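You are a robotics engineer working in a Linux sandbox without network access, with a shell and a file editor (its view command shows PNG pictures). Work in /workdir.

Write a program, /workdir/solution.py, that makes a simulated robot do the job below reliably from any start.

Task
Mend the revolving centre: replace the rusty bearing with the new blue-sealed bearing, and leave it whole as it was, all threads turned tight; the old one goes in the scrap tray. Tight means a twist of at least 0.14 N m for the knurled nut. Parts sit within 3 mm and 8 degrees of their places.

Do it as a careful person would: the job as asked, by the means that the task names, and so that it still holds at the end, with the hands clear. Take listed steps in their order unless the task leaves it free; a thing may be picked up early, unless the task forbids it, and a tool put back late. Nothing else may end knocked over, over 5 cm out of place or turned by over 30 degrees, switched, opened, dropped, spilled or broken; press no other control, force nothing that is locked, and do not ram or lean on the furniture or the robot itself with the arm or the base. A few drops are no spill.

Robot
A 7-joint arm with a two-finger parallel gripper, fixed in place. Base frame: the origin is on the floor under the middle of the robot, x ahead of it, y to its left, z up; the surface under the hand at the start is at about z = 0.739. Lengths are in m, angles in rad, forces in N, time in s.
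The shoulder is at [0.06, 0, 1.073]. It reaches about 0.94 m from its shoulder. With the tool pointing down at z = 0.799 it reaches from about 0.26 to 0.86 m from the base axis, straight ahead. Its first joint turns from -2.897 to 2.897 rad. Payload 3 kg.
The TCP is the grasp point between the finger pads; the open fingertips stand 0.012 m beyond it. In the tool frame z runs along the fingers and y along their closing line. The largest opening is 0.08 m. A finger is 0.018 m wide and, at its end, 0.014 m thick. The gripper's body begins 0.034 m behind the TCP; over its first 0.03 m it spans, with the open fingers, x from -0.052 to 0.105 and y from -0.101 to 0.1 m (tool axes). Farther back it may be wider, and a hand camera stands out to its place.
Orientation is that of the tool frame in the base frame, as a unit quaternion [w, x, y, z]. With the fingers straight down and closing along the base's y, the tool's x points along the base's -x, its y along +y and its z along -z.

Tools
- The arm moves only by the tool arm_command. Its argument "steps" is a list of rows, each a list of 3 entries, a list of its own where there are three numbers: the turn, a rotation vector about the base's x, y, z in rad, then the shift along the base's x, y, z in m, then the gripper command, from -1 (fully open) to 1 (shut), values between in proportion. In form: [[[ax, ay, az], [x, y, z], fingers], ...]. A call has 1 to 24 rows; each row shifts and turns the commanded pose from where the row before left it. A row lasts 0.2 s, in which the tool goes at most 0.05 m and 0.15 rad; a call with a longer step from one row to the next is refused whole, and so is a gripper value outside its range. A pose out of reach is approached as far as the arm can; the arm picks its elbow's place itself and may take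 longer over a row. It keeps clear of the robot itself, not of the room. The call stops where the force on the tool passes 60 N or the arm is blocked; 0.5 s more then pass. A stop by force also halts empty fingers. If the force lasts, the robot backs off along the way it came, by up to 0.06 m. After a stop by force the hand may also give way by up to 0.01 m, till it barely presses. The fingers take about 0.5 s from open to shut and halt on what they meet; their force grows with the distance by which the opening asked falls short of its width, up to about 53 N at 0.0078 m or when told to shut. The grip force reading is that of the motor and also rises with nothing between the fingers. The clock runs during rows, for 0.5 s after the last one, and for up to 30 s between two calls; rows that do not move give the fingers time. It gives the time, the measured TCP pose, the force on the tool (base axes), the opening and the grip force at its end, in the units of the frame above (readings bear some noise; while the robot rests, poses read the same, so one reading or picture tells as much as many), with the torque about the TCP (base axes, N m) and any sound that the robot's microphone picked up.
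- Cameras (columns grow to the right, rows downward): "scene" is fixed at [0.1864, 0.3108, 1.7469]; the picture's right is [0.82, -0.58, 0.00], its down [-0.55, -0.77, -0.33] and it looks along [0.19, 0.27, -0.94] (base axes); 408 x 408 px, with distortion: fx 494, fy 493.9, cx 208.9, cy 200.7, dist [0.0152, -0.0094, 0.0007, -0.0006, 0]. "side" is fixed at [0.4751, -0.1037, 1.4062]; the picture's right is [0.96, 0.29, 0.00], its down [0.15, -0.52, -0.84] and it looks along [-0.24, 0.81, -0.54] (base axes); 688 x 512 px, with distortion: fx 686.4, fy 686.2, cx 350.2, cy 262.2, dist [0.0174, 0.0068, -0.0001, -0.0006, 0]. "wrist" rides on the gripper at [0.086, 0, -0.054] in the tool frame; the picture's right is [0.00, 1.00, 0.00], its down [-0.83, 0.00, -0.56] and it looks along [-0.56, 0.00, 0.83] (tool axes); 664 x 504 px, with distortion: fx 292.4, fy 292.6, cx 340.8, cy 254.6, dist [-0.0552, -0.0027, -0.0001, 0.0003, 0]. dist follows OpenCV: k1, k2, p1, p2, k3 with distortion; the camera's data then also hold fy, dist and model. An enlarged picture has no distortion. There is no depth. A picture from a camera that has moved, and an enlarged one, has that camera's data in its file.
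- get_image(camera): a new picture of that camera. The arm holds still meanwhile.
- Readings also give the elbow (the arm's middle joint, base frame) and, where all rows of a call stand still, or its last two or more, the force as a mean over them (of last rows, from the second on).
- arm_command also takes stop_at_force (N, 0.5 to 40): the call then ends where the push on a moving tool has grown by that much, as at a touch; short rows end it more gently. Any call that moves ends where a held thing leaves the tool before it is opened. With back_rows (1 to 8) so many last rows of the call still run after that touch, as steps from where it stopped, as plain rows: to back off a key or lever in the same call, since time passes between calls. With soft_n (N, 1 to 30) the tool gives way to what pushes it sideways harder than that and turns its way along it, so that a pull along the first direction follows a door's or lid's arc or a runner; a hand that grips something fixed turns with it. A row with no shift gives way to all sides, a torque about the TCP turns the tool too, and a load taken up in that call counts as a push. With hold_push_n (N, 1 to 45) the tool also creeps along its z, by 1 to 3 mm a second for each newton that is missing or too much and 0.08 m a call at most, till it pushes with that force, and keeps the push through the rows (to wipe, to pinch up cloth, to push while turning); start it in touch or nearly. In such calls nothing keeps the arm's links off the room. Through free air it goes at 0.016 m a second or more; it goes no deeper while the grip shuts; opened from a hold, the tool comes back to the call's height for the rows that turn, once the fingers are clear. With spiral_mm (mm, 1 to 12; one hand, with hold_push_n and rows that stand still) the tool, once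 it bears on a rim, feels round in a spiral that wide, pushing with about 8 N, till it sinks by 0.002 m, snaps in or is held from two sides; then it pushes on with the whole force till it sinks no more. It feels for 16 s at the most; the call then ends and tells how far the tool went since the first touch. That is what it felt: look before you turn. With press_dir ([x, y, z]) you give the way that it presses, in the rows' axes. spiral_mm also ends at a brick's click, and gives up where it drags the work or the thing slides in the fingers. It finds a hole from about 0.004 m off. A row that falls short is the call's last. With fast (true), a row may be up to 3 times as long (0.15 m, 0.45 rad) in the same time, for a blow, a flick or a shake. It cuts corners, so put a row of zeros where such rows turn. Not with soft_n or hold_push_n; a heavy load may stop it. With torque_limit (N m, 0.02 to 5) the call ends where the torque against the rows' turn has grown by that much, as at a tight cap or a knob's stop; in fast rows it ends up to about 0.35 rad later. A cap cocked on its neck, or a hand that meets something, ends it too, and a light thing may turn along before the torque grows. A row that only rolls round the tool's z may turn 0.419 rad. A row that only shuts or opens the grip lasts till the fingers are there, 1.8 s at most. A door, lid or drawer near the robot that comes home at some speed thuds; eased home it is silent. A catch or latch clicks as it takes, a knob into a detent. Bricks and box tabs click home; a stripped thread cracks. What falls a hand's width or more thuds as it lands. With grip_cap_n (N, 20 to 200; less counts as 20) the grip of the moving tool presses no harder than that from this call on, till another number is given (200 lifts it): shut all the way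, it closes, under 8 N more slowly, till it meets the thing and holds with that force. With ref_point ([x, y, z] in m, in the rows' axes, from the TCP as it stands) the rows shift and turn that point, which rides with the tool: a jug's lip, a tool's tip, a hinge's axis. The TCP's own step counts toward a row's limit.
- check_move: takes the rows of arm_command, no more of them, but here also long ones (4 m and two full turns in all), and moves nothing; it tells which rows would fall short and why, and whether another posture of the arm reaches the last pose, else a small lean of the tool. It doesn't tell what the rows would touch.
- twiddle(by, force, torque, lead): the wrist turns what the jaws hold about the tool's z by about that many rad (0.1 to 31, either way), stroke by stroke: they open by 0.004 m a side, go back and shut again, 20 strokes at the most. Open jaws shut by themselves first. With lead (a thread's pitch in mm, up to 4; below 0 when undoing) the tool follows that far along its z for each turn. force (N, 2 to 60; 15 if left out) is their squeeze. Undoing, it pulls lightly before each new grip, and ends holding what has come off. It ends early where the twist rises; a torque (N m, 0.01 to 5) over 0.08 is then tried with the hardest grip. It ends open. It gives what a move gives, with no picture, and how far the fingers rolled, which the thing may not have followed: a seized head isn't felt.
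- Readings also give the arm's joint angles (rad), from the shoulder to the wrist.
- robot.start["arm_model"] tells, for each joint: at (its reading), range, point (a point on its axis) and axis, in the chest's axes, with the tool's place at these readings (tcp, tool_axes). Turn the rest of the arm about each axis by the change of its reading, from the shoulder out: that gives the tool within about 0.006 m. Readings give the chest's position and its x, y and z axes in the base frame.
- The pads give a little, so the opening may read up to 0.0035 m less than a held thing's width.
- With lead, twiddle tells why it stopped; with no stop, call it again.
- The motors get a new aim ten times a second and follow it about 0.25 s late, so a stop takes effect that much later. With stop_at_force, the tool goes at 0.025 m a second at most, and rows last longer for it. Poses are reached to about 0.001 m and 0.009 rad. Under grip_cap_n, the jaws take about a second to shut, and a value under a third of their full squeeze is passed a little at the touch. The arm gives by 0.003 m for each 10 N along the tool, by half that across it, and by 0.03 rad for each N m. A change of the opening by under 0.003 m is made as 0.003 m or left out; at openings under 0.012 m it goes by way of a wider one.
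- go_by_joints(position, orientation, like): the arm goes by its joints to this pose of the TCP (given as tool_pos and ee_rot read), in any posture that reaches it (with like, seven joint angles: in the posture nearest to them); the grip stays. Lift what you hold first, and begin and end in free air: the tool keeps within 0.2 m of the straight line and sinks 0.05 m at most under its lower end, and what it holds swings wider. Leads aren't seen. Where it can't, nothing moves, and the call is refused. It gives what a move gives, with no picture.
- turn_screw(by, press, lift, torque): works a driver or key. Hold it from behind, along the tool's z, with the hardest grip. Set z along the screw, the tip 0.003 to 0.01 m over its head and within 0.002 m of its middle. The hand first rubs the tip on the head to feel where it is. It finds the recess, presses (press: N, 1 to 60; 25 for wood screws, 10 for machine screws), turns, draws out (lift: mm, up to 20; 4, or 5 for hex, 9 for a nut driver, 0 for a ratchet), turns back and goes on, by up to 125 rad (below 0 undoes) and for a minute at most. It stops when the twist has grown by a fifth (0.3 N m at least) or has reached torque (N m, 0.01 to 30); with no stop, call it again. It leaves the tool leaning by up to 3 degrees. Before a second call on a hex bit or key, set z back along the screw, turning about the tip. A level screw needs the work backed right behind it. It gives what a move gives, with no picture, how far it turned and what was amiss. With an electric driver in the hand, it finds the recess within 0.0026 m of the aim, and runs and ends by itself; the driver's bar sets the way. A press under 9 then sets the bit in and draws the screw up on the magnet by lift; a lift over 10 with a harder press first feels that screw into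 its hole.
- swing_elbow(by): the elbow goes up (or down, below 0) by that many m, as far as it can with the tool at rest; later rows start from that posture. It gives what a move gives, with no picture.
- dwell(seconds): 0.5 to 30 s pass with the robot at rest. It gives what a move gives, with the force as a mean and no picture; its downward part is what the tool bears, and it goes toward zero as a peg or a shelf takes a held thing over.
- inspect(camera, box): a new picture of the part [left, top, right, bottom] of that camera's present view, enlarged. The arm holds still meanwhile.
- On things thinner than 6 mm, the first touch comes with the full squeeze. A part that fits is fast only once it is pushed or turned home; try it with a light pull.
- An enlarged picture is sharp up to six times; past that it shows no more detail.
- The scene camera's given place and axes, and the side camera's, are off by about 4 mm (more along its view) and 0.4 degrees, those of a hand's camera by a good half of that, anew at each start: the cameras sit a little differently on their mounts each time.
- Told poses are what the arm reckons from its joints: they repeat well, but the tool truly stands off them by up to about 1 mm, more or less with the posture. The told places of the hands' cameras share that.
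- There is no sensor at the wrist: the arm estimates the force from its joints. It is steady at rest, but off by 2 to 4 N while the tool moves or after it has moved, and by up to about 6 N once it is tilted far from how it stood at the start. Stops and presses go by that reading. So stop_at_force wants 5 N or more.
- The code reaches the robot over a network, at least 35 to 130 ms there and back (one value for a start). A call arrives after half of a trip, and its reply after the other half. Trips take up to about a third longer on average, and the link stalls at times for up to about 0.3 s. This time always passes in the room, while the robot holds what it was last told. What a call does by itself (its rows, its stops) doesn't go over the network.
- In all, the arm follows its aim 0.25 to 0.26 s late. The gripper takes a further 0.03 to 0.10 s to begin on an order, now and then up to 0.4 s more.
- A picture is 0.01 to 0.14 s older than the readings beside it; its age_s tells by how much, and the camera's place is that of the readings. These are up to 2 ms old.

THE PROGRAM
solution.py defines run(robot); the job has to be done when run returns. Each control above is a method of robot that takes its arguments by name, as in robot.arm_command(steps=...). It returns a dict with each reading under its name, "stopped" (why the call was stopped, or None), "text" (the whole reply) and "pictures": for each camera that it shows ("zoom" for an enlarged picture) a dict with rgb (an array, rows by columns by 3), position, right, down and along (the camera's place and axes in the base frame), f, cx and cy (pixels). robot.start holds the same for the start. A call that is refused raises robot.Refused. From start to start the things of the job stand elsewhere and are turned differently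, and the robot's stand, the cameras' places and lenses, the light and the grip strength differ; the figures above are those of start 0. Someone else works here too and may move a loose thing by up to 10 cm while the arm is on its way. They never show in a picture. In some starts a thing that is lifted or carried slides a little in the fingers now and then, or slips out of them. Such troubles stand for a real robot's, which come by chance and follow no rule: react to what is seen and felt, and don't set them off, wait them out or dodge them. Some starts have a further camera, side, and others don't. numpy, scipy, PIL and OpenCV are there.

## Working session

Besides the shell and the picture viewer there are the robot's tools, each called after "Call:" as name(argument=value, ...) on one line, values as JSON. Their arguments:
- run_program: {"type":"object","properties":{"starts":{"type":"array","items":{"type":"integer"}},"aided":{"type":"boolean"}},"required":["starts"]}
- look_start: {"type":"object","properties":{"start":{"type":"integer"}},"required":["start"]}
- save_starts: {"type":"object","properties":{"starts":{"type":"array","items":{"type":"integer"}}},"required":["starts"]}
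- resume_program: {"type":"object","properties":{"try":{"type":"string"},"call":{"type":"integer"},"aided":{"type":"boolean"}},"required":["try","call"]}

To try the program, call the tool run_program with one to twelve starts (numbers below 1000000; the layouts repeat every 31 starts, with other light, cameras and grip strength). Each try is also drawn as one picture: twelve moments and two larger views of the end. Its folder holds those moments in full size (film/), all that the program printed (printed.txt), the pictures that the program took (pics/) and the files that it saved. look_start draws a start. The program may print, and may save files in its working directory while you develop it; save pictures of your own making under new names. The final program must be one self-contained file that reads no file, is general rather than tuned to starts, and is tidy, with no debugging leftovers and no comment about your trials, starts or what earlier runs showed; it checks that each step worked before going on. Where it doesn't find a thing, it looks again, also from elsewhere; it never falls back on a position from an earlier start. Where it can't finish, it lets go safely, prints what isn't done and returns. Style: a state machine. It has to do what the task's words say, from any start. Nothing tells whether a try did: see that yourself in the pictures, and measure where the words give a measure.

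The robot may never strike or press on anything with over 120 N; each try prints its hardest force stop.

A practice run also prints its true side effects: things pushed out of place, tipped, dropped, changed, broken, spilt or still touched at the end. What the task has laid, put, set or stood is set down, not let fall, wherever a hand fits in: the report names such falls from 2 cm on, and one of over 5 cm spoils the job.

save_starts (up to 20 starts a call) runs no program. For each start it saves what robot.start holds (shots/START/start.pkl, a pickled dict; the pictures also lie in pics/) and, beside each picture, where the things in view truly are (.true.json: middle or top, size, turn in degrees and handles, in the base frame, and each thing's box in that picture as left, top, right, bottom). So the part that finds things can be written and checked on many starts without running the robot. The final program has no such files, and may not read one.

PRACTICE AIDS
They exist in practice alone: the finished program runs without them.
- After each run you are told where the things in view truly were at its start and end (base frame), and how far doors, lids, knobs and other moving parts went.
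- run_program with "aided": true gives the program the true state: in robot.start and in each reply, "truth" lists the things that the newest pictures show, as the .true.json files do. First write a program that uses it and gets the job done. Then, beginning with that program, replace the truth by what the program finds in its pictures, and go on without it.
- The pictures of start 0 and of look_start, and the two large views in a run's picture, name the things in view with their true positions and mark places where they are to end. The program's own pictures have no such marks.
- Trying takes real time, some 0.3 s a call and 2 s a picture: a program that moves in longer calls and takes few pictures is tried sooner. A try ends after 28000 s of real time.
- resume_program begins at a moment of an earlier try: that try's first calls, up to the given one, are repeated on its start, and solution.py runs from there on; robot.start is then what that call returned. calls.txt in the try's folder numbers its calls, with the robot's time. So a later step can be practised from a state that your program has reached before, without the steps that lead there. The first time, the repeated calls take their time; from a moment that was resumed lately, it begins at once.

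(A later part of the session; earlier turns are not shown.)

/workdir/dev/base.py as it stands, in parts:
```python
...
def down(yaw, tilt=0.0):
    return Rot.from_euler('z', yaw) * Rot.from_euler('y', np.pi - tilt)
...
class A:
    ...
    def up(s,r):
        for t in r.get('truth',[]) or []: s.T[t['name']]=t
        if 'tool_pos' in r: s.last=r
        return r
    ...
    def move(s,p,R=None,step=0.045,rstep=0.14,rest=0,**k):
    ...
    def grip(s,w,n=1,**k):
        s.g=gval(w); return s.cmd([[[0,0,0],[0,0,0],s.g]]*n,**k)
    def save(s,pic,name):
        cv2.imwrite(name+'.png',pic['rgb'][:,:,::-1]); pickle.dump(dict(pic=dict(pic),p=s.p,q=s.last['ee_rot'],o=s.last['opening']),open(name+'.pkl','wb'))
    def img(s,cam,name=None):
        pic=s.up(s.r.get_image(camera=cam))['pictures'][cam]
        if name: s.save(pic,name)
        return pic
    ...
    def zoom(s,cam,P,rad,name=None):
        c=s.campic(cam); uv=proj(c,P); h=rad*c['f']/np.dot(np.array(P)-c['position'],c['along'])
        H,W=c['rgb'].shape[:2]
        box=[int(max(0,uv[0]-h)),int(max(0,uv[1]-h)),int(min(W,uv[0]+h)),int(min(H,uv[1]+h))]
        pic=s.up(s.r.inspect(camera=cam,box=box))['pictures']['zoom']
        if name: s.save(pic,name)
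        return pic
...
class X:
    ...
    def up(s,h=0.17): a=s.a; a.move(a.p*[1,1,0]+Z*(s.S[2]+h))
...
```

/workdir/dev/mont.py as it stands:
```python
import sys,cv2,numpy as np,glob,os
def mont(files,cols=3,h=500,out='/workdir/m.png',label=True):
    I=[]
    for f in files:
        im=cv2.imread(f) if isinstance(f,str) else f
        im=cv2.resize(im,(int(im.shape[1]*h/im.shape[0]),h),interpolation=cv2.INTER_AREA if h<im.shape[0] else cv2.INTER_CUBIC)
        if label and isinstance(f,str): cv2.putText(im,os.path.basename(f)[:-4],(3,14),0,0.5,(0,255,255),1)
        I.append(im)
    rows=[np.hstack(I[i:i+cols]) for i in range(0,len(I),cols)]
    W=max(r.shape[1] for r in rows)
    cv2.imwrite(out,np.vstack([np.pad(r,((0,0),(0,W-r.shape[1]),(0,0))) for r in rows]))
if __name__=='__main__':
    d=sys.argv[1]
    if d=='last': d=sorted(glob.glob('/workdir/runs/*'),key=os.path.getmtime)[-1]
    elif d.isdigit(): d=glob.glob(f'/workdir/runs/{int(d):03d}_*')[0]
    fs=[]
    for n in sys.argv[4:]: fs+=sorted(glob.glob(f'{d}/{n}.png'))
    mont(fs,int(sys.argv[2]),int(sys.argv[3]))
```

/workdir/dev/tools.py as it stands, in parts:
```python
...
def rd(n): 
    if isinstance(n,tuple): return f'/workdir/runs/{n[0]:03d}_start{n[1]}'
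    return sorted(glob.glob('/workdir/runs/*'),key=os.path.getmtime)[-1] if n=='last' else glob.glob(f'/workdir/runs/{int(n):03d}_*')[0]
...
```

Call:
run_program(starts=[12,1,7], aided=true)

```text
start 12: the program ran to its end; ended at 435 s after 229 calls; force stops 0; side effects: lc small is still touched; picture: runs/018_start12/film.png
truly, at the start (base frame, m): blue-sealed bearing middle [0.255, 0.653, 0.743], turned -156.0 degrees; centre head middle [0.251, 0.762, 0.844], turned -35.0 degrees; scrap top [0.52, 0.622, 0.743], turned -35.0 degrees
truly, at the end (base frame, m): blue-sealed bearing middle [0.255, 0.653, 0.743], turned -156.0 degrees; bearing spacer middle [0.251, 0.762, 0.824], turned -35.0 degrees; red-sealed bearing middle [0.252, 0.762, 0.853], turned -35.0 degrees; centre head middle [-0.044, 0.733, 0.777], turned -36.0 degrees; knurled nut middle [0.086, 0.68, 0.743], turned 44.0 degrees; rusty bearing middle [0.251, 0.762, 0.81], turned -35.0 degrees; scrap top [0.52, 0.622, 0.743], turned -35.0 degrees; centre leaflet middle [0.474, 0.938, 0.869], turned -36.0 degrees; scrap tray middle [0.52, 0.622, 0.754], turned -35.0 degrees
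111/-35
strokes 9
on 117/6
117/6
117/-59 1.09 -0.04 0.09 stopped in row 7: the torque g 
116/38 4.38 0.06 0.05 None 
116/134 4.36 0.12 0.01 None 
115/-129 4.37 0.2 0.04 None 
114/-32 4.38 0.14 0.09 None 
113/64 4.38 0.1 -0.16 None 
113/52 0.20 -0.1 0.0 stopped in row 3: the torque g 
113/1 0.84 -0.01 -0.08 stopped in row 5: the torque g 
112/98 4.38 0.06 0.06 None 
112/-166 4.39 0.16 0.08 None 
0.2 111/79 2.007 2 None 
0.3 111/5 1.379 3 the twist at the wrist rose to the torque asked for 
0.5 111/5 2.007 2 None 
111/4 0.28 
111/4 0.31 
111/4 0.5 
strokes 9
105:4 r106:3:0.09 106:7 r108:6:0.04 108:8 r110:8:0.02 110:10 r113:5:0.09 113:7 r116:-0:0.09 117:-0 r117:1:0.01 119:1 r119:1:0.06 121:1 r121:2:-0.05

start 1: the program ran to its end; ended at 421 s after 221 calls; force stops 0; side effects: lc small is still touched; picture: runs/018_start1/film.png
truly, at the start (base frame, m): blue-sealed bearing middle [0.606, 0.3, 0.75], turned 157.0 degrees; centre head middle [0.507, 0.579, 0.851], turned -56.0 degrees; scrap top [0.588, 0.463, 0.75], turned 20.0 degrees
truly, at the end (base frame, m): blue-sealed bearing middle [0.606, 0.3, 0.75], turned 157.0 degrees; bearing spacer middle [0.507, 0.579, 0.831], turned -56.0 degrees; red-sealed bearing middle [0.507, 0.578, 0.86], turned -56.0 degrees; centre head middle [0.225, 0.671, 0.784], turned -56.0 degrees; knurled nut middle [0.324, 0.571, 0.75], turned -125.0 degrees; rusty bearing middle [0.507, 0.579, 0.817], turned -56.0 degrees; scrap top [0.588, 0.463, 0.75], turned 20.0 degrees; scrap tray middle [0.588, 0.463, 0.761], turned 20.0 degrees; centre leaflet middle [0.739, 0.627, 0.876], turned -52.0 degrees
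112/-39
strokes 7
on 117/-166
117/-166
116/-71 4.24 0.3 0.49 stopped in row 23: the torque  
116/-123 0.84 0.17 0.17 stopped in row 6: the torque g 
116/33 3.29 0.26 0.29 stopped in row 20: the torque  
115/129 4.22 0.41 0.15 None 
114/-134 4.23 0.3 0.25 None 
114/-38 4.23 0.43 0.21 None 
113/59 4.22 0.33 0.32 None 
113/-39 1.58 0.13 0.29 stopped in row 10: the torque  
112/58 4.23 0.37 0.24 None 
111/-160 3.66 0.29 0.33 stopped in row 22: the torque  
0.2 111/-166 0.035 2 the twist at the wrist rose to the torque asked for 
0.3 111/-165 0.14 2 the twist at the wrist rose to the torque asked for 
0.5 111/-167 0.349 2 the twist at the wrist rose to the torque asked for 
111/-168 0.93 
111/-168 0.64 
111/-168 0.69 
strokes 9
105:4 r106:6:0.00 106:8 r107:7:0.33 107:12 r108:11:0.00 108:14 r109:11:0.41 109:15 r113:12:0.10 113:13 r117:1:0.18 119:0 r119:0:0.31 121:0 r122:-1:0.17

start 7: the program ran to its end; ended at 387 s after 224 calls; force stops 0; side effects: lc small is still touched; picture: runs/018_start7/film.png
truly, at the start (base frame, m): blue-sealed bearing middle [0.647, 0.337, 0.752], turned 20.0 degrees; centre head middle [0.598, 0.447, 0.853], turned -76.0 degrees; scrap top [0.482, 0.325, 0.752], turned -16.0 degrees; scrap tray middle [0.482, 0.325, 0.763], turned -16.0 degrees
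truly, at the end (base frame, m): blue-sealed bearing middle [0.647, 0.337, 0.752], turned 20.0 degrees; bearing spacer middle [0.598, 0.447, 0.833], turned -76.0 degrees; red-sealed bearing middle [0.599, 0.446, 0.861], turned -77.0 degrees; centre head middle [0.342, 0.598, 0.786], turned -76.0 degrees; knurled nut middle [0.416, 0.478, 0.752], turned -15.0 degrees; rusty bearing middle [0.598, 0.447, 0.819], turned -76.0 degrees; scrap top [0.482, 0.325, 0.752], turned -16.0 degrees; scrap tray middle [0.482, 0.325, 0.763], turned -16.0 degrees; centre leaflet middle [0.841, 0.562, 0.878], turned -83.0 degrees
111/-76
strokes 9
on 117/-34
117/-34
117/-102 1.09 0.01 0.15 stopped in row 8: the torque g 
116/-5 4.20 0.17 0.2 None 
116/-32 0.43 -0.07 0.05 stopped in row 3: the torque g 
115/64 4.21 0.2 0.12 None 
115/31 0.54 0.08 0.12 stopped in row 5: the torque g 
115/128 4.20 0.27 0.13 None 
114/-136 4.20 0.16 0.13 None 
114/128 1.53 0.09 0.3 stopped in row 9: the torque g 
113/-135 4.21 0.07 0.06 None 
113/-151 0.24 0.03 0.21 stopped in row 3: the torque g 
0.2 112/95 2.007 2 None 
0.3 112/-20 2.007 2 None 
0.5 112/-135 2.007 2 None 
112/-140 -0.06 
112/-146 -0.04 
112/-152 -0.02 
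strokes 8
106:1 r106:2:0.12 106:7 r108:6:-0.06 108:9 r110:6:-0.14 110:9 r112:4:0.01 112:8 r116:-0:-0.02 117:1 r117:-0:0.16 119:-1 r120:0:0.12 122:1 r121:2:0.07
```

```bash
cd /workdir
cat > dev/e15.py <<'EOF'
def run(robot):
    x=X(robot); a=x.a; S=x.S
    sc=robot.start['pictures']['scene']; L=sc['position']+sc['along']*(0.739-sc['position'][2])/sc['along'][2]
    a.save(sc,'scene0')
    az=np.arctan2(L[1],L[0]-0.06)
    for i,(d,t) in enumerate(((0,0),(-0.4,0.5),(0.4,-0.5))):
        a.move([0.06+0.56*np.cos(az+d),0.56*np.sin(az+d),1.06],down(az+d+t)); a.img('wrist',f'sv{i}')
        if i==0: a.save(a.up(robot.inspect(camera='wrist',box=[140,300,540,460]))['pictures']['zoom'],'fing')
    for i,d in enumerate((-1.2,0,1.2)):
        a.move(S-x.u*0.02+Z*0.19,down(x.yaw+d),rest=1); a.zoom('wrist',S+Z*0.1,0.05,f'head{i}')
        if i==1: a.img('wrist','near')
    B=np.array(a.T['blue-sealed bearing']['centre']); B[2]=S[2]
    if np.linalg.norm(B-S)>0.16 and np.hypot(B[0]-0.06,B[1])<0.7:
        y=np.arctan2(B[1],B[0]-0.06); a.move(B+Z*0.19,down(y-1.57))
        for i in range(4):
            for j,h in enumerate((0.1,0.04) if i%2==0 else (0.04,0.1)):
                a.move(B+Z*h,down(y-1.57+i*1.57),rest=2); a.zoom('wrist',B+Z*0.01,0.03,f'blue{i}{j}')
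        a.move(B+Z*0.04,down(y)); a.grip(0.025); a.move(B+Z*0.015,down(y),step=0.001,stop_at_force=6); a.zoom('wrist',B+Z*0.01,0.03,'touch')
        a.move(B+Z*0.2,down(y)); a.grip(0.08)
        d=robot.start['pictures']['side']['position']-a.p; y=np.arctan2(d[1],d[0]); 
        for i in range(4):
            a.move(B+Z*0.2,down(y+i*np.pi/2)); a.zoom('side',a.p+Z*0.08,0.14,f'hand{i}')
    pickle.dump(a.T,open('truth.pkl','wb'))
_run=run
def run(robot):
    try: _run(robot)
    except Exception as e: print('EXC',repr(e))
EOF
cat dev/base.py dev/e15.py > solution.py
```

```text
(no output)
```

Call:
run_program(starts=[1,2,3,8,10,14,17,23,24,26,27,13], aided=true)

```text
start 1: the program ran to its end; ended at 75 s after 47 calls; force stops 0; side effects: none; picture: runs/019_start1/film.png
truly, at the start (base frame, m): blue-sealed bearing middle [0.606, 0.3, 0.75], turned 157.0 degrees; centre head middle [0.507, 0.579, 0.851], turned -56.0 degrees; scrap top [0.588, 0.463, 0.75], turned 20.0 degrees
truly, at the end (base frame, m): blue-sealed bearing middle [0.606, 0.3, 0.75], turned 157.0 degrees; centre head middle [0.507, 0.579, 0.851], turned -56.0 degrees; scrap top [0.588, 0.463, 0.75], turned 20.0 degrees; scrap tray middle [0.588, 0.463, 0.761], turned 20.0 degrees; centre leaflet middle [0.739, 0.627, 0.876], turned -52.0 degrees

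start 2: the program ran to its end; ended at 18 s after 14 calls; force stops 0; side effects: none; picture: runs/019_start2/film.png
truly, at the start (base frame, m): blue-sealed bearing middle [0.499, 0.701, 0.745], turned -61.0 degrees; centre head middle [0.486, 0.581, 0.847], turned -56.0 degrees; scrap top [0.688, 0.356, 0.745], turned -56.0 degrees
truly, at the end (base frame, m): blue-sealed bearing middle [0.499, 0.701, 0.745], turned -61.0 degrees; centre head middle [0.486, 0.581, 0.847], turned -56.0 degrees; scrap top [0.688, 0.356, 0.745], turned -56.0 degrees; centre leaflet middle [0.664, 0.749, 0.872], turned -63.0 degrees; scrap tray middle [0.688, 0.356, 0.757], turned -56.0 degrees

start 3: the program ran to its end; ended at 75 s after 48 calls; force stops 0; side effects: none; picture: runs/019_start3/film.png
truly, at the start (base frame, m): blue-sealed bearing middle [0.393, -0.476, 0.74], turned -43.0 degrees; centre head middle [0.625, -0.358, 0.842], turned -140.0 degrees; scrap top [0.458, -0.332, 0.74], turned -103.0 degrees
truly, at the end (base frame, m): blue-sealed bearing middle [0.371, -0.54, 0.74], turned -44.0 degrees; centre head middle [0.625, -0.358, 0.842], turned -140.0 degrees; scrap top [0.458, -0.332, 0.74], turned -103.0 degrees; scrap tray middle [0.458, -0.332, 0.752], turned -103.0 degrees; centre leaflet middle [0.828, -0.535, 0.867], turned -150.0 degrees

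start 8: the program ran to its end; ended at 15 s after 14 calls; force stops 0; side effects: none; picture: runs/019_start8/film.png
truly, at the start (base frame, m): blue-sealed bearing middle [0.424, 0.691, 0.739], turned -31.0 degrees; centre head middle [0.335, 0.677, 0.841], turned -32.0 degrees; scrap top [0.609, 0.55, 0.739], turned -32.0 degrees
truly, at the end (base frame, m): blue-sealed bearing middle [0.424, 0.691, 0.739], turned -31.0 degrees; centre head middle [0.335, 0.677, 0.841], turned -32.0 degrees; scrap top [0.609, 0.55, 0.739], turned -32.0 degrees; centre leaflet middle [0.402, 0.936, 0.866], turned -42.0 degrees; scrap tray middle [0.609, 0.55, 0.751], turned -32.0 degrees

start 10: the program ran to its end; ended at 71 s after 46 calls; force stops 0; side effects: none; picture: runs/019_start10/film.png
truly, at the start (base frame, m): blue-sealed bearing middle [0.418, 0.422, 0.737], turned -34.0 degrees; centre head middle [0.454, 0.663, 0.839], turned -60.0 degrees; scrap top [0.562, 0.508, 0.737], turned 102.0 degrees
truly, at the end (base frame, m): blue-sealed bearing middle [0.418, 0.422, 0.737], turned -34.0 degrees; centre head middle [0.454, 0.663, 0.839], turned -60.0 degrees; scrap top [0.562, 0.508, 0.737], turned 102.0 degrees; scrap tray middle [0.562, 0.508, 0.749], turned 102.0 degrees; centre leaflet middle [0.658, 0.793, 0.864], turned -64.0 degrees

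start 14: the program ran to its end; ended at 70 s after 45 calls; force stops 0; side effects: none; picture: runs/019_start14/film.png
truly, at the start (base frame, m): blue-sealed bearing middle [0.42, 0.348, 0.755], turned 2.0 degrees; centre head middle [0.463, 0.552, 0.857], turned -59.0 degrees; scrap top [0.651, 0.315, 0.755], turned -59.0 degrees
truly, at the end (base frame, m): blue-sealed bearing middle [0.42, 0.348, 0.755], turned 2.0 degrees; centre head middle [0.463, 0.552, 0.857], turned -59.0 degrees; scrap top [0.651, 0.315, 0.755], turned -59.0 degrees; scrap tray middle [0.651, 0.315, 0.767], turned -59.0 degrees

start 17: the program ran to its end; ended at 17 s after 14 calls; force stops 0; side effects: none; picture: runs/019_start17/film.png
truly, at the start (base frame, m): blue-sealed bearing middle [0.139, 0.841, 0.739], turned -137.0 degrees; centre head middle [0.107, 0.774, 0.84], turned -32.0 degrees; scrap top [0.383, 0.65, 0.739], turned -32.0 degrees
truly, at the end (base frame, m): blue-sealed bearing middle [0.139, 0.841, 0.739], turned -137.0 degrees; centre head middle [0.107, 0.774, 0.84], turned -32.0 degrees; scrap top [0.383, 0.65, 0.739], turned -32.0 degrees; centre leaflet middle [0.235, 1.008, 0.865], turned -27.0 degrees; scrap tray middle [0.383, 0.65, 0.75], turned -32.0 degrees

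start 23: the program ran to its end; ended at 70 s after 46 calls; force stops 0; side effects: none; picture: runs/019_start23/film.png
truly, at the start (base frame, m): blue-sealed bearing middle [0.207, 0.521, 0.753], turned 163.0 degrees; centre head middle [0.233, 0.732, 0.855], turned -32.0 degrees; scrap top [0.39, 0.698, 0.753], turned 41.0 degrees; scrap tray middle [0.39, 0.698, 0.765], turned 41.0 degrees
truly, at the end (base frame, m): blue-sealed bearing middle [0.207, 0.521, 0.753], turned 163.0 degrees; centre head middle [0.233, 0.732, 0.855], turned -32.0 degrees; scrap top [0.39, 0.698, 0.753], turned 41.0 degrees; scrap tray middle [0.39, 0.698, 0.765], turned 41.0 degrees

start 24: the program ran to its end; ended at 68 s after 46 calls; force stops 0; side effects: none; picture: runs/019_start24/film.png
truly, at the start (base frame, m): blue-sealed bearing middle [0.43, 0.44, 0.739], turned 108.0 degrees; centre head middle [0.432, 0.606, 0.84], turned -55.0 degrees; scrap top [0.639, 0.385, 0.739], turned -55.0 degrees
truly, at the end (base frame, m): blue-sealed bearing middle [0.43, 0.44, 0.739], turned 108.0 degrees; centre head middle [0.432, 0.606, 0.84], turned -55.0 degrees; scrap top [0.639, 0.385, 0.739], turned -55.0 degrees; scrap tray middle [0.639, 0.385, 0.75], turned -55.0 degrees; centre leaflet middle [0.694, 0.727, 0.865], turned -53.0 degrees

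start 26: the program ran to its end; ended at 17 s after 14 calls; force stops 0; side effects: none; picture: runs/019_start26/film.png
truly, at the start (base frame, m): blue-sealed bearing middle [0.348, 0.759, 0.741], turned 49.0 degrees; centre head middle [0.155, 0.794, 0.842], turned -34.0 degrees; scrap top [0.425, 0.657, 0.741], turned -34.0 degrees
truly, at the end (base frame, m): blue-sealed bearing middle [0.348, 0.759, 0.741], turned 49.0 degrees; centre head middle [0.155, 0.794, 0.842], turned -34.0 degrees; scrap top [0.425, 0.657, 0.741], turned -34.0 degrees; centre leaflet middle [0.393, 0.951, 0.868], turned -25.0 degrees; scrap tray middle [0.425, 0.657, 0.752], turned -34.0 degrees

start 27: the program ran to its end; ended at 62 s after 45 calls; force stops 0; side effects: none; picture: runs/019_start27/film.png
truly, at the start (base frame, m): blue-sealed bearing middle [0.597, 0.336, 0.75], turned -170.0 degrees; centre head middle [0.579, 0.547, 0.852], turned -42.0 degrees; scrap top [0.705, 0.309, 0.75], turned 50.0 degrees
truly, at the end (base frame, m): blue-sealed bearing middle [0.597, 0.336, 0.75], turned -170.0 degrees; centre head middle [0.579, 0.547, 0.852], turned -42.0 degrees; scrap top [0.695, 0.3, 0.75], turned 29.0 degrees; scrap tray middle [0.695, 0.3, 0.762], turned 29.0 degrees; centre leaflet middle [0.704, 0.735, 0.877], turned -21.0 degrees

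start 13: the program ran to its end; ended at 120 s after 64 calls; force stops 0; side effects: none; picture: runs/019_start13/film.png
truly, at the start (base frame, m): blue-sealed bearing middle [0.215, 0.596, 0.742], turned 13.0 degrees; centre head middle [0.054, 0.706, 0.843], turned -8.0 degrees; scrap top [0.357, 0.706, 0.742], turned -8.0 degrees
truly, at the end (base frame, m): blue-sealed bearing middle [0.215, 0.596, 0.742], turned 13.0 degrees; centre head middle [0.054, 0.706, 0.843], turned -8.0 degrees; scrap top [0.357, 0.706, 0.742], turned -8.0 degrees
```

```bash
cd /workdir; python3 -c "
import sys; sys.path.insert(0,'dev')
from tools import *
mont([f'{rd((19,s))}/{k}.png' for s in (17,24,1) for k in ('sv0','sv1','fing','head0')],4,360)"
```

```text
(no output)
```

View /workdir/m.png

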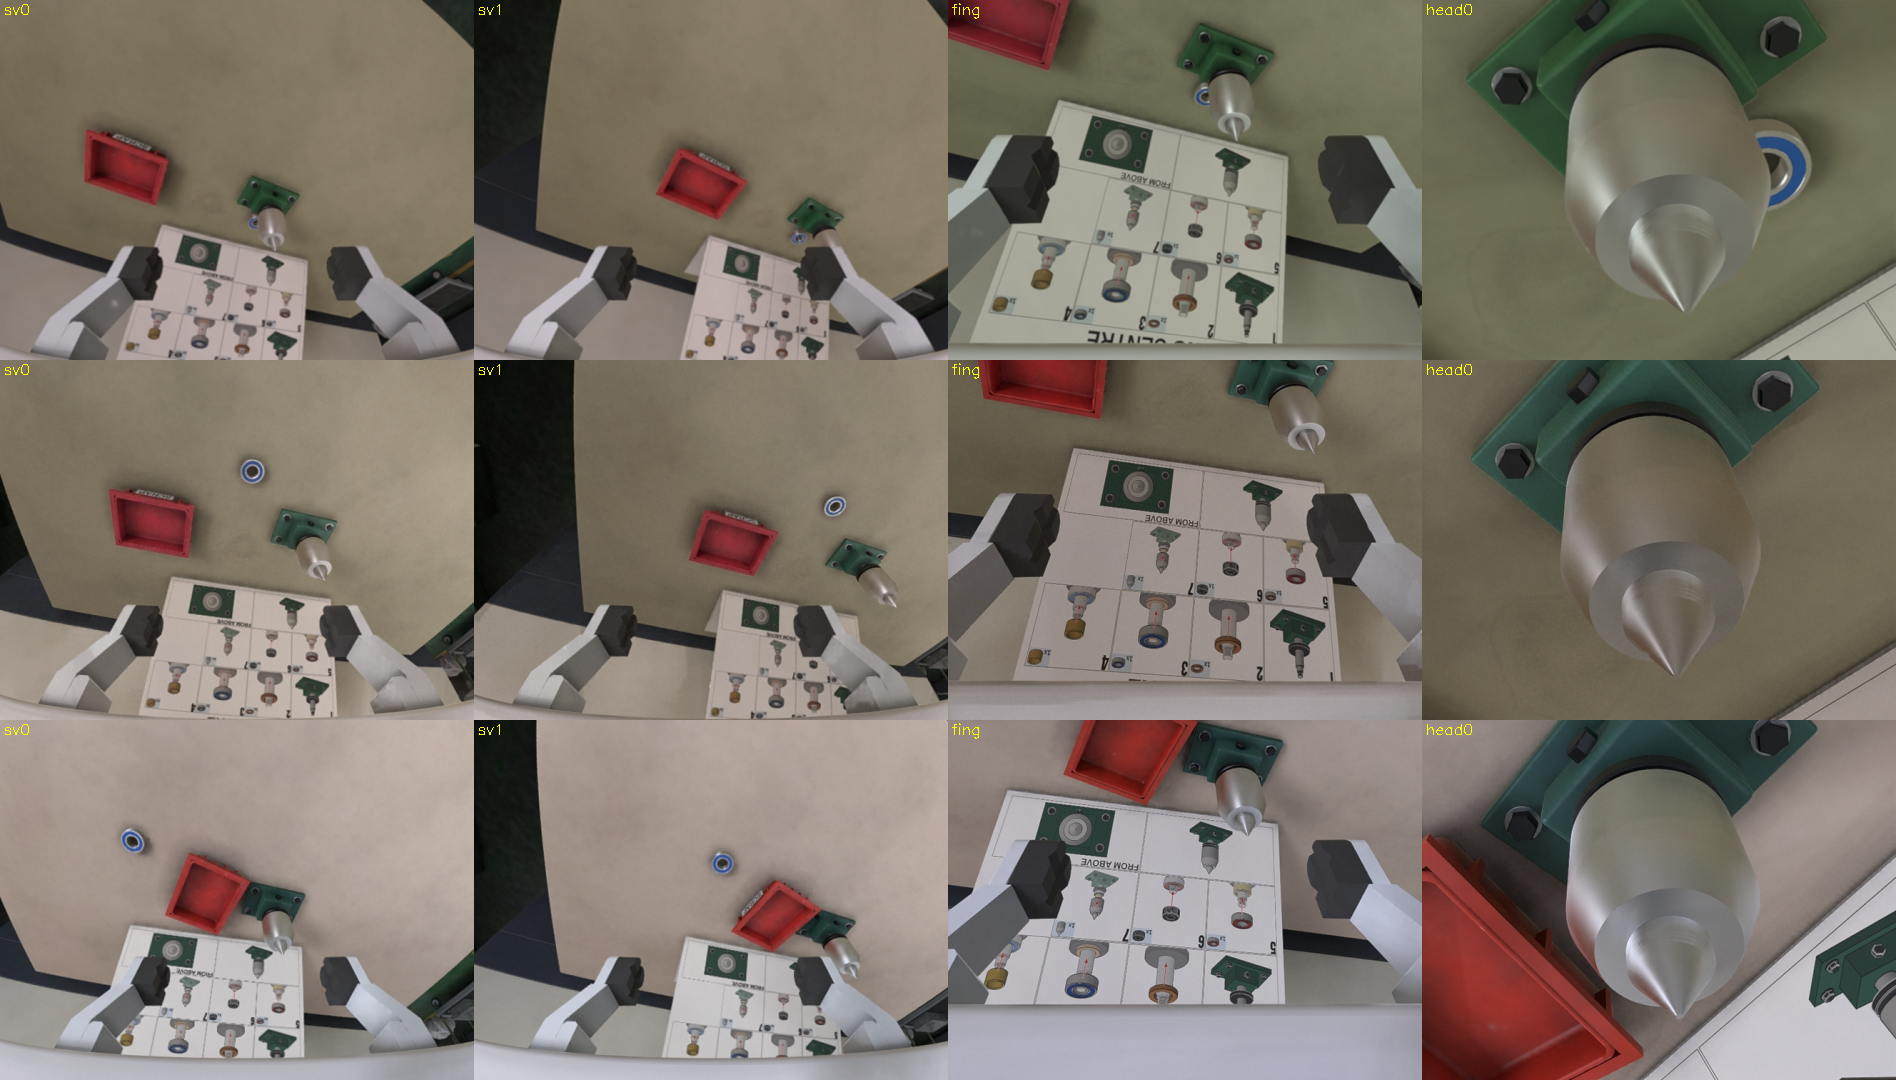

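```bash
cd /workdir && ls && cat dev/base.py && cat dev/tools.py && cat dev/mont.py && ls dev runs && nproc && free -g
```

```text
dev
m.png
m_scene1.png
m_scene2.png
pics
runs
shots
solution.py
start0
import cv2, numpy as np, pickle, time
from scipy.spatial.transform import Rotation as Rot
np.set_printoptions(precision=4, suppress=True, linewidth=160)
def down(yaw, tilt=0.0):
    return Rot.from_euler('z', yaw) * Rot.from_euler('y', np.pi - tilt)
def q2r(q): return Rot.from_quat([q[1],q[2],q[3],q[0]])
def gval(w): return float(np.clip(1-w/0.04,-1,1))
class A:
    def __init__(s, robot):
        s.r=robot; s.last=robot.start; s.g=-1.0; s.n=0; s.T={}
        if 'tool_pos' not in s.last: s.last=robot.dwell(seconds=0.5)
        s.up(robot.start)
    def up(s,r):
        for t in r.get('truth',[]) or []: s.T[t['name']]=t
        if 'tool_pos' in r: s.last=r
        return r
    @property
    def p(s): return np.array(s.last['tool_pos'])
    @property
    def R(s): return q2r(s.last['ee_rot'])
    def show(s,tag=''):
        l=s.last; z=s.R.apply([0,0,1])
        ex=[x for x in l['text'].split('\n') if x.split(':')[0] not in ('t','tool_pos','ee_rot','force','torque','opening','grasp_force','joint angles','elbow','chest position','chest axes',"joints allow a turn about the tool's z of")]
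        x=s.R.apply([-1,0,0])
        print(tag,'t',l['t'],'p',np.round((s.p-getattr(s,'O',0))*1000,1),'z',np.round(z[:2]*1000),'yaw %.2f'%np.arctan2(x[1],x[0]),'F',l['force'],'T',l['torque'],'o',l['opening'],'g',l['grasp_force'],'j7',l['joint angles'][6],' | '.join(ex).replace("the force on the tool changed by as much as was asked; the commanded pose now lies on the row's line, as far along as the tool got",'FORCE'))
    def tr(s,*names):
        for n in names:
            for k,t in s.T.items():
                if n in k: print('   ',k,np.round((np.array(t['centre'])-getattr(s,'O',0))*1000),t['yaw'],t['tilt'])
    def cmd(s,rows,**k):
        return s.up(s.r.arm_command(steps=rows,**k))
    def move(s,p,R=None,step=0.045,rstep=0.14,rest=0,**k):
        R=s.R if R is None else R
        R0=s.R; p=np.array(p); d=p-s.p
        wrap=lambda x,c=0:(x-c+np.pi)%(2*np.pi)-np.pi+c
        def yw(R): y=R.apply([0,1,0]); return np.arctan2(-y[0],y[1])
        az=lambda p:np.arctan2(p[1],p[0]-0.06)
        dy=(wrap(yw(R)-az(p),0.8)+az(p))-(wrap(yw(R0)-az(s.p),-s.last['joint angles'][6])+az(s.p))
        if abs(wrap(dy))<0.05: dy=wrap(dy)
        w=(Rot.from_rotvec([0,0,-dy])*R*R0.inv()).as_rotvec()
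        n=int(max(1,np.ceil(np.linalg.norm(d)/step),np.ceil((np.linalg.norm(w)+abs(dy))/rstep)))
        Rs=[Rot.from_rotvec([0,0,dy*i/n])*Rot.from_rotvec(w*i/n) for i in range(n+1)]
        rows=[[(Rs[i+1]*Rs[i].inv()).as_rotvec().tolist(),(d/n).tolist(),s.g] for i in range(n)]+[[[0,0,0],[0,0,0],s.g]]*rest
        for i in range(0,len(rows),24):
            r=s.cmd(rows[i:i+24],**k)
            if r['stopped']:
                if 'stop_at_force' not in k: s.show('STOPPED')
                break
        return r
    def grip(s,w,n=1,**k):
        s.g=gval(w); return s.cmd([[[0,0,0],[0,0,0],s.g]]*n,**k)
    def save(s,pic,name):
        cv2.imwrite(name+'.png',pic['rgb'][:,:,::-1]); pickle.dump(dict(pic=dict(pic),p=s.p,q=s.last['ee_rot'],o=s.last['opening']),open(name+'.pkl','wb'))
    def img(s,cam,name=None):
        pic=s.up(s.r.get_image(camera=cam))['pictures'][cam]
        if name: s.save(pic,name)
        return pic
    def campic(s,cam):
        pic=dict(s.cams[cam])
        if cam=='wrist':
            for k in('right','down','along'): pic[k]=s.R.apply(s.wt[k])
            pic['position']=s.p+s.R.apply(s.wt['position'])
        return pic
    def initcams(s):
        s.cams={c:s.img(c) for c in ('wrist','scene','side')} if len(s.r.start.get('pictures',{}))<3 else s.r.start['pictures']
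        w=s.cams['wrist']; Ri=s.R.inv()
        s.wt={k:Ri.apply(w[k]) for k in('right','down','along')}; s.wt['position']=Ri.apply(w['position']-s.p)
    def zoom(s,cam,P,rad,name=None):
        c=s.campic(cam); uv=proj(c,P); h=rad*c['f']/np.dot(np.array(P)-c['position'],c['along'])
        H,W=c['rgb'].shape[:2]
        box=[int(max(0,uv[0]-h)),int(max(0,uv[1]-h)),int(min(W,uv[0]+h)),int(min(H,uv[1]+h))]
        pic=s.up(s.r.inspect(camera=cam,box=box))['pictures']['zoom']
        if name: s.save(pic,name)
        return pic
def proj(c,P):
    d=np.asarray(P,float)-c['position']; z=d@c['along']; x=d@c['right']/z; y=d@c['down']/z
    if 'dist' in c:
        k1,k2,p1,p2,k3=c['dist']; r2=x*x+y*y; f=1+k1*r2+k2*r2*r2+k3*r2**3
        x,y=x*f+2*p1*x*y+p2*(r2+2*x*x), y*f+p1*(r2+2*y*y)+2*p2*x*y
    return np.stack([c['cx']+c['f']*x,c['cy']+c.get('fy',c['f'])*y],-1)
Z=np.array([0,0,1.])
def fine(a,p,R,tol=0.0004,n=5):
    for i in range(n):
        e=np.array(p)-a.p; w=(R*a.R.inv()).as_rotvec()
        if np.linalg.norm(e[:2])<tol and abs(e[2])<0.0008 and np.linalg.norm(w[:2])<0.006: break
        a.cmd([[(w*0.7).tolist(),(e*0.7).tolist(),a.g]])
def setup11(robot):
    a=A(robot); a.initcams()
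    c=np.array([0.417,0.608]); tab=0.743
    yaw=np.arctan2(c[1],c[0]-0.06); u=np.array([np.cos(yaw),np.sin(yaw),0]); v=np.array([-u[1],u[0],0]); R=down(yaw)
    S=np.array([c[0],c[1],tab]); a.O=S
    return a,S,R,u,v,yaw
class X:
    def __init__(s,robot):
        a=s.a=A(robot); a.initcams(); s.r=robot
        h=a.T['centre head']; c=np.array(h['centre']); tab=h['foot_top_z'][0]-0.067
        s.yaw=np.arctan2(c[1],c[0]-0.06); s.u=np.array([np.cos(s.yaw),np.sin(s.yaw),0]); s.v=np.array([-s.u[1],s.u[0],0]); s.R=down(s.yaw)
        s.S=np.array([c[0],c[1],tab]); a.O=s.S
        s.spots={k:s.S-s.u*i+s.v*j for k,(i,j) in dict(head=(0.05,0.3),nut=(0.12,0.14),red=(0.19,0.14),spacer=(0.26,0.14),rusty=(0.2,0.22)).items()}
    def up(s,h=0.17): a=s.a; a.move(a.p*[1,1,0]+Z*(s.S[2]+h))
    def over(s,z):
        a=s.a; a.move(s.S+Z*max(0.17,z+0.04),s.R); a.move(s.S+Z*max(0.135,z+0.015),s.R); fine(a,s.S+Z*max(0.135,z+0.015),s.R); a.move(s.S+Z*z,s.R,step=0.01); fine(a,s.S+Z*z,s.R)
    def park(s,name,h,H=0.17):
        a=s.a; Q=s.spots[name]; s.up(H); a.move(Q+Z*H,s.R); a.move(Q+Z*(h+0.006),s.R)
        a.move(Q+Z*(h-0.008),s.R,step=0.001,stop_at_force=6); a.grip(0.06); a.move(Q+Z*0.17,s.R)
    def head_off(s):
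        a=s.a; a.move(s.S+Z*0.25,s.R); s.over(0.1362); a.grip(0); a.cmd([[[0,0,0],[0,0,0.008],1]]*10); s.park('head',0.07,0.22)
    def tw(s,**k):
        r=s.a.up(s.r.twiddle(**k)); s.a.g=1 if r['grasp_force']>5 else gval(r['opening']); s.a.show('tw'); s.a.zoom('wrist',s.S+Z*0.11,0.03); s.a.tr('nut'); return r
import sys; sys.path.insert(0,'/workdir/dev')
from base import *
from mont import mont
import glob,os,json
def rd(n): 
    if isinstance(n,tuple): return f'/workdir/runs/{n[0]:03d}_start{n[1]}'
    return sorted(glob.glob('/workdir/runs/*'),key=os.path.getmtime)[-1] if n=='last' else glob.glob(f'/workdir/runs/{int(n):03d}_*')[0]
def load(n,name): return pickle.load(open(f'{rd(n)}/{name}.pkl','rb'))
def profile_view(pic,xy,z0,z1,rmax=0.035,res=0.0001,zref=0):
    """resample the picture on the silhouette surface of bodies of revolution about the vertical axis at xy"""
    d=np.array(xy)-pic['position'][:2]; D=np.linalg.norm(d); u=d/D; v=np.array([u[1],-u[0]])
    r=np.arange(-rmax,rmax,res); z=np.arange(z1,z0,-res)
    Rr,Z=np.meshgrid(r,z); s=Rr/D
    XY=np.array(xy)+(Rr*np.sqrt(1-s*s))[...,None]*v-(Rr*s)[...,None]*u
    uv=proj(pic,np.dstack([XY,Z+zref])).astype(np.float32)
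    im=cv2.remap(pic['rgb'][:,:,::-1].copy(),uv[...,0],uv[...,1],cv2.INTER_CUBIC)
    for zz in np.arange(np.ceil(z0*200)/200,z1,0.005):
        y=int(round((z1-zz)/res)); im[y:y+1,::4]=(0,0,255); cv2.putText(im,f'{zz*1000:.0f}',(0,y),0,0.4,(0,0,255))
    for rr in np.arange(-0.03,0.031,0.005):
        x=int(round((rr+rmax)/res)); im[::4,x:x+1]=(0,0,255); cv2.putText(im,f'{rr*1000:.0f}',(x,10),0,0.4,(0,0,255))
    return im
def ray(c,uv):
    uv=np.array(uv,float).reshape(-1,2)
    x=np.stack([(uv[:,0]-c['cx'])/c['f'],(uv[:,1]-c['cy'])/c.get('fy',c['f'])],1)
    if 'dist' in c: x=cv2.undistortPoints(x[:,None],np.eye(3),np.array(c['dist']))[:,0]
    return (c['along']+x[:,:1]*c['right']+x[:,1:]*c['down']).squeeze()
def onz(c,uv,z):
    d=ray(c,uv); return c['position']+d*((z-c['position'][2])/d[...,2])[...,None]
import sys,cv2,numpy as np,glob,os
def mont(files,cols=3,h=500,out='/workdir/m.png',label=True):
    I=[]
    for f in files:
        im=cv2.imread(f) if isinstance(f,str) else f
        im=cv2.resize(im,(int(im.shape[1]*h/im.shape[0]),h),interpolation=cv2.INTER_AREA if h<im.shape[0] else cv2.INTER_CUBIC)
        if label and isinstance(f,str): cv2.putText(im,os.path.basename(f)[:-4],(3,14),0,0.5,(0,255,255),1)
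        I.append(im)
    rows=[np.hstack(I[i:i+cols]) for i in range(0,len(I),cols)]
    W=max(r.shape[1] for r in rows)
    cv2.imwrite(out,np.vstack([np.pad(r,((0,0),(0,W-r.shape[1]),(0,0))) for r in rows]))
if __name__=='__main__':
    d=sys.argv[1]
    if d=='last': d=sorted(glob.glob('/workdir/runs/*'),key=os.path.getmtime)[-1]
    elif d.isdigit(): d=glob.glob(f'/workdir/runs/{int(d):03d}_*')[0]
    fs=[]
    for n in sys.argv[4:]: fs+=sorted(glob.glob(f'{d}/{n}.png'))
    mont(fs,int(sys.argv[2]),int(sys.argv[3]))
dev:
base.py
e1.py
e10.py
e11.py
e12.py
e13.py
e14.py
e15.py
e2.py
e3.py
e4.py
e5.py
e6.py
e7.py
e8.py
e9.py
mont.py
tools.py

runs:
003_start1
004_start11
005_start11
006_start11
007_start11
008_start11
009_start11
010_start11
011_start11
012_start11
013_start11
014_start11
015_start11
015_start12
015_start14
015_start5
016_start0
016_start1
016_start11
016_start2
016_start4
016_start6
016_start7
016_start9
017_start1
017_start12
017_start26
017_start7
018_start1
018_start12
018_start7
019_start1
019_start10
019_start13
019_start14
019_start17
019_start2
019_start23
019_start24
019_start26
019_start27
019_start3
019_start8
2
               total        used        free      shared  buff/cache   available
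Mem:               3           0           3           0           0           3
Swap:              0           0           0
```

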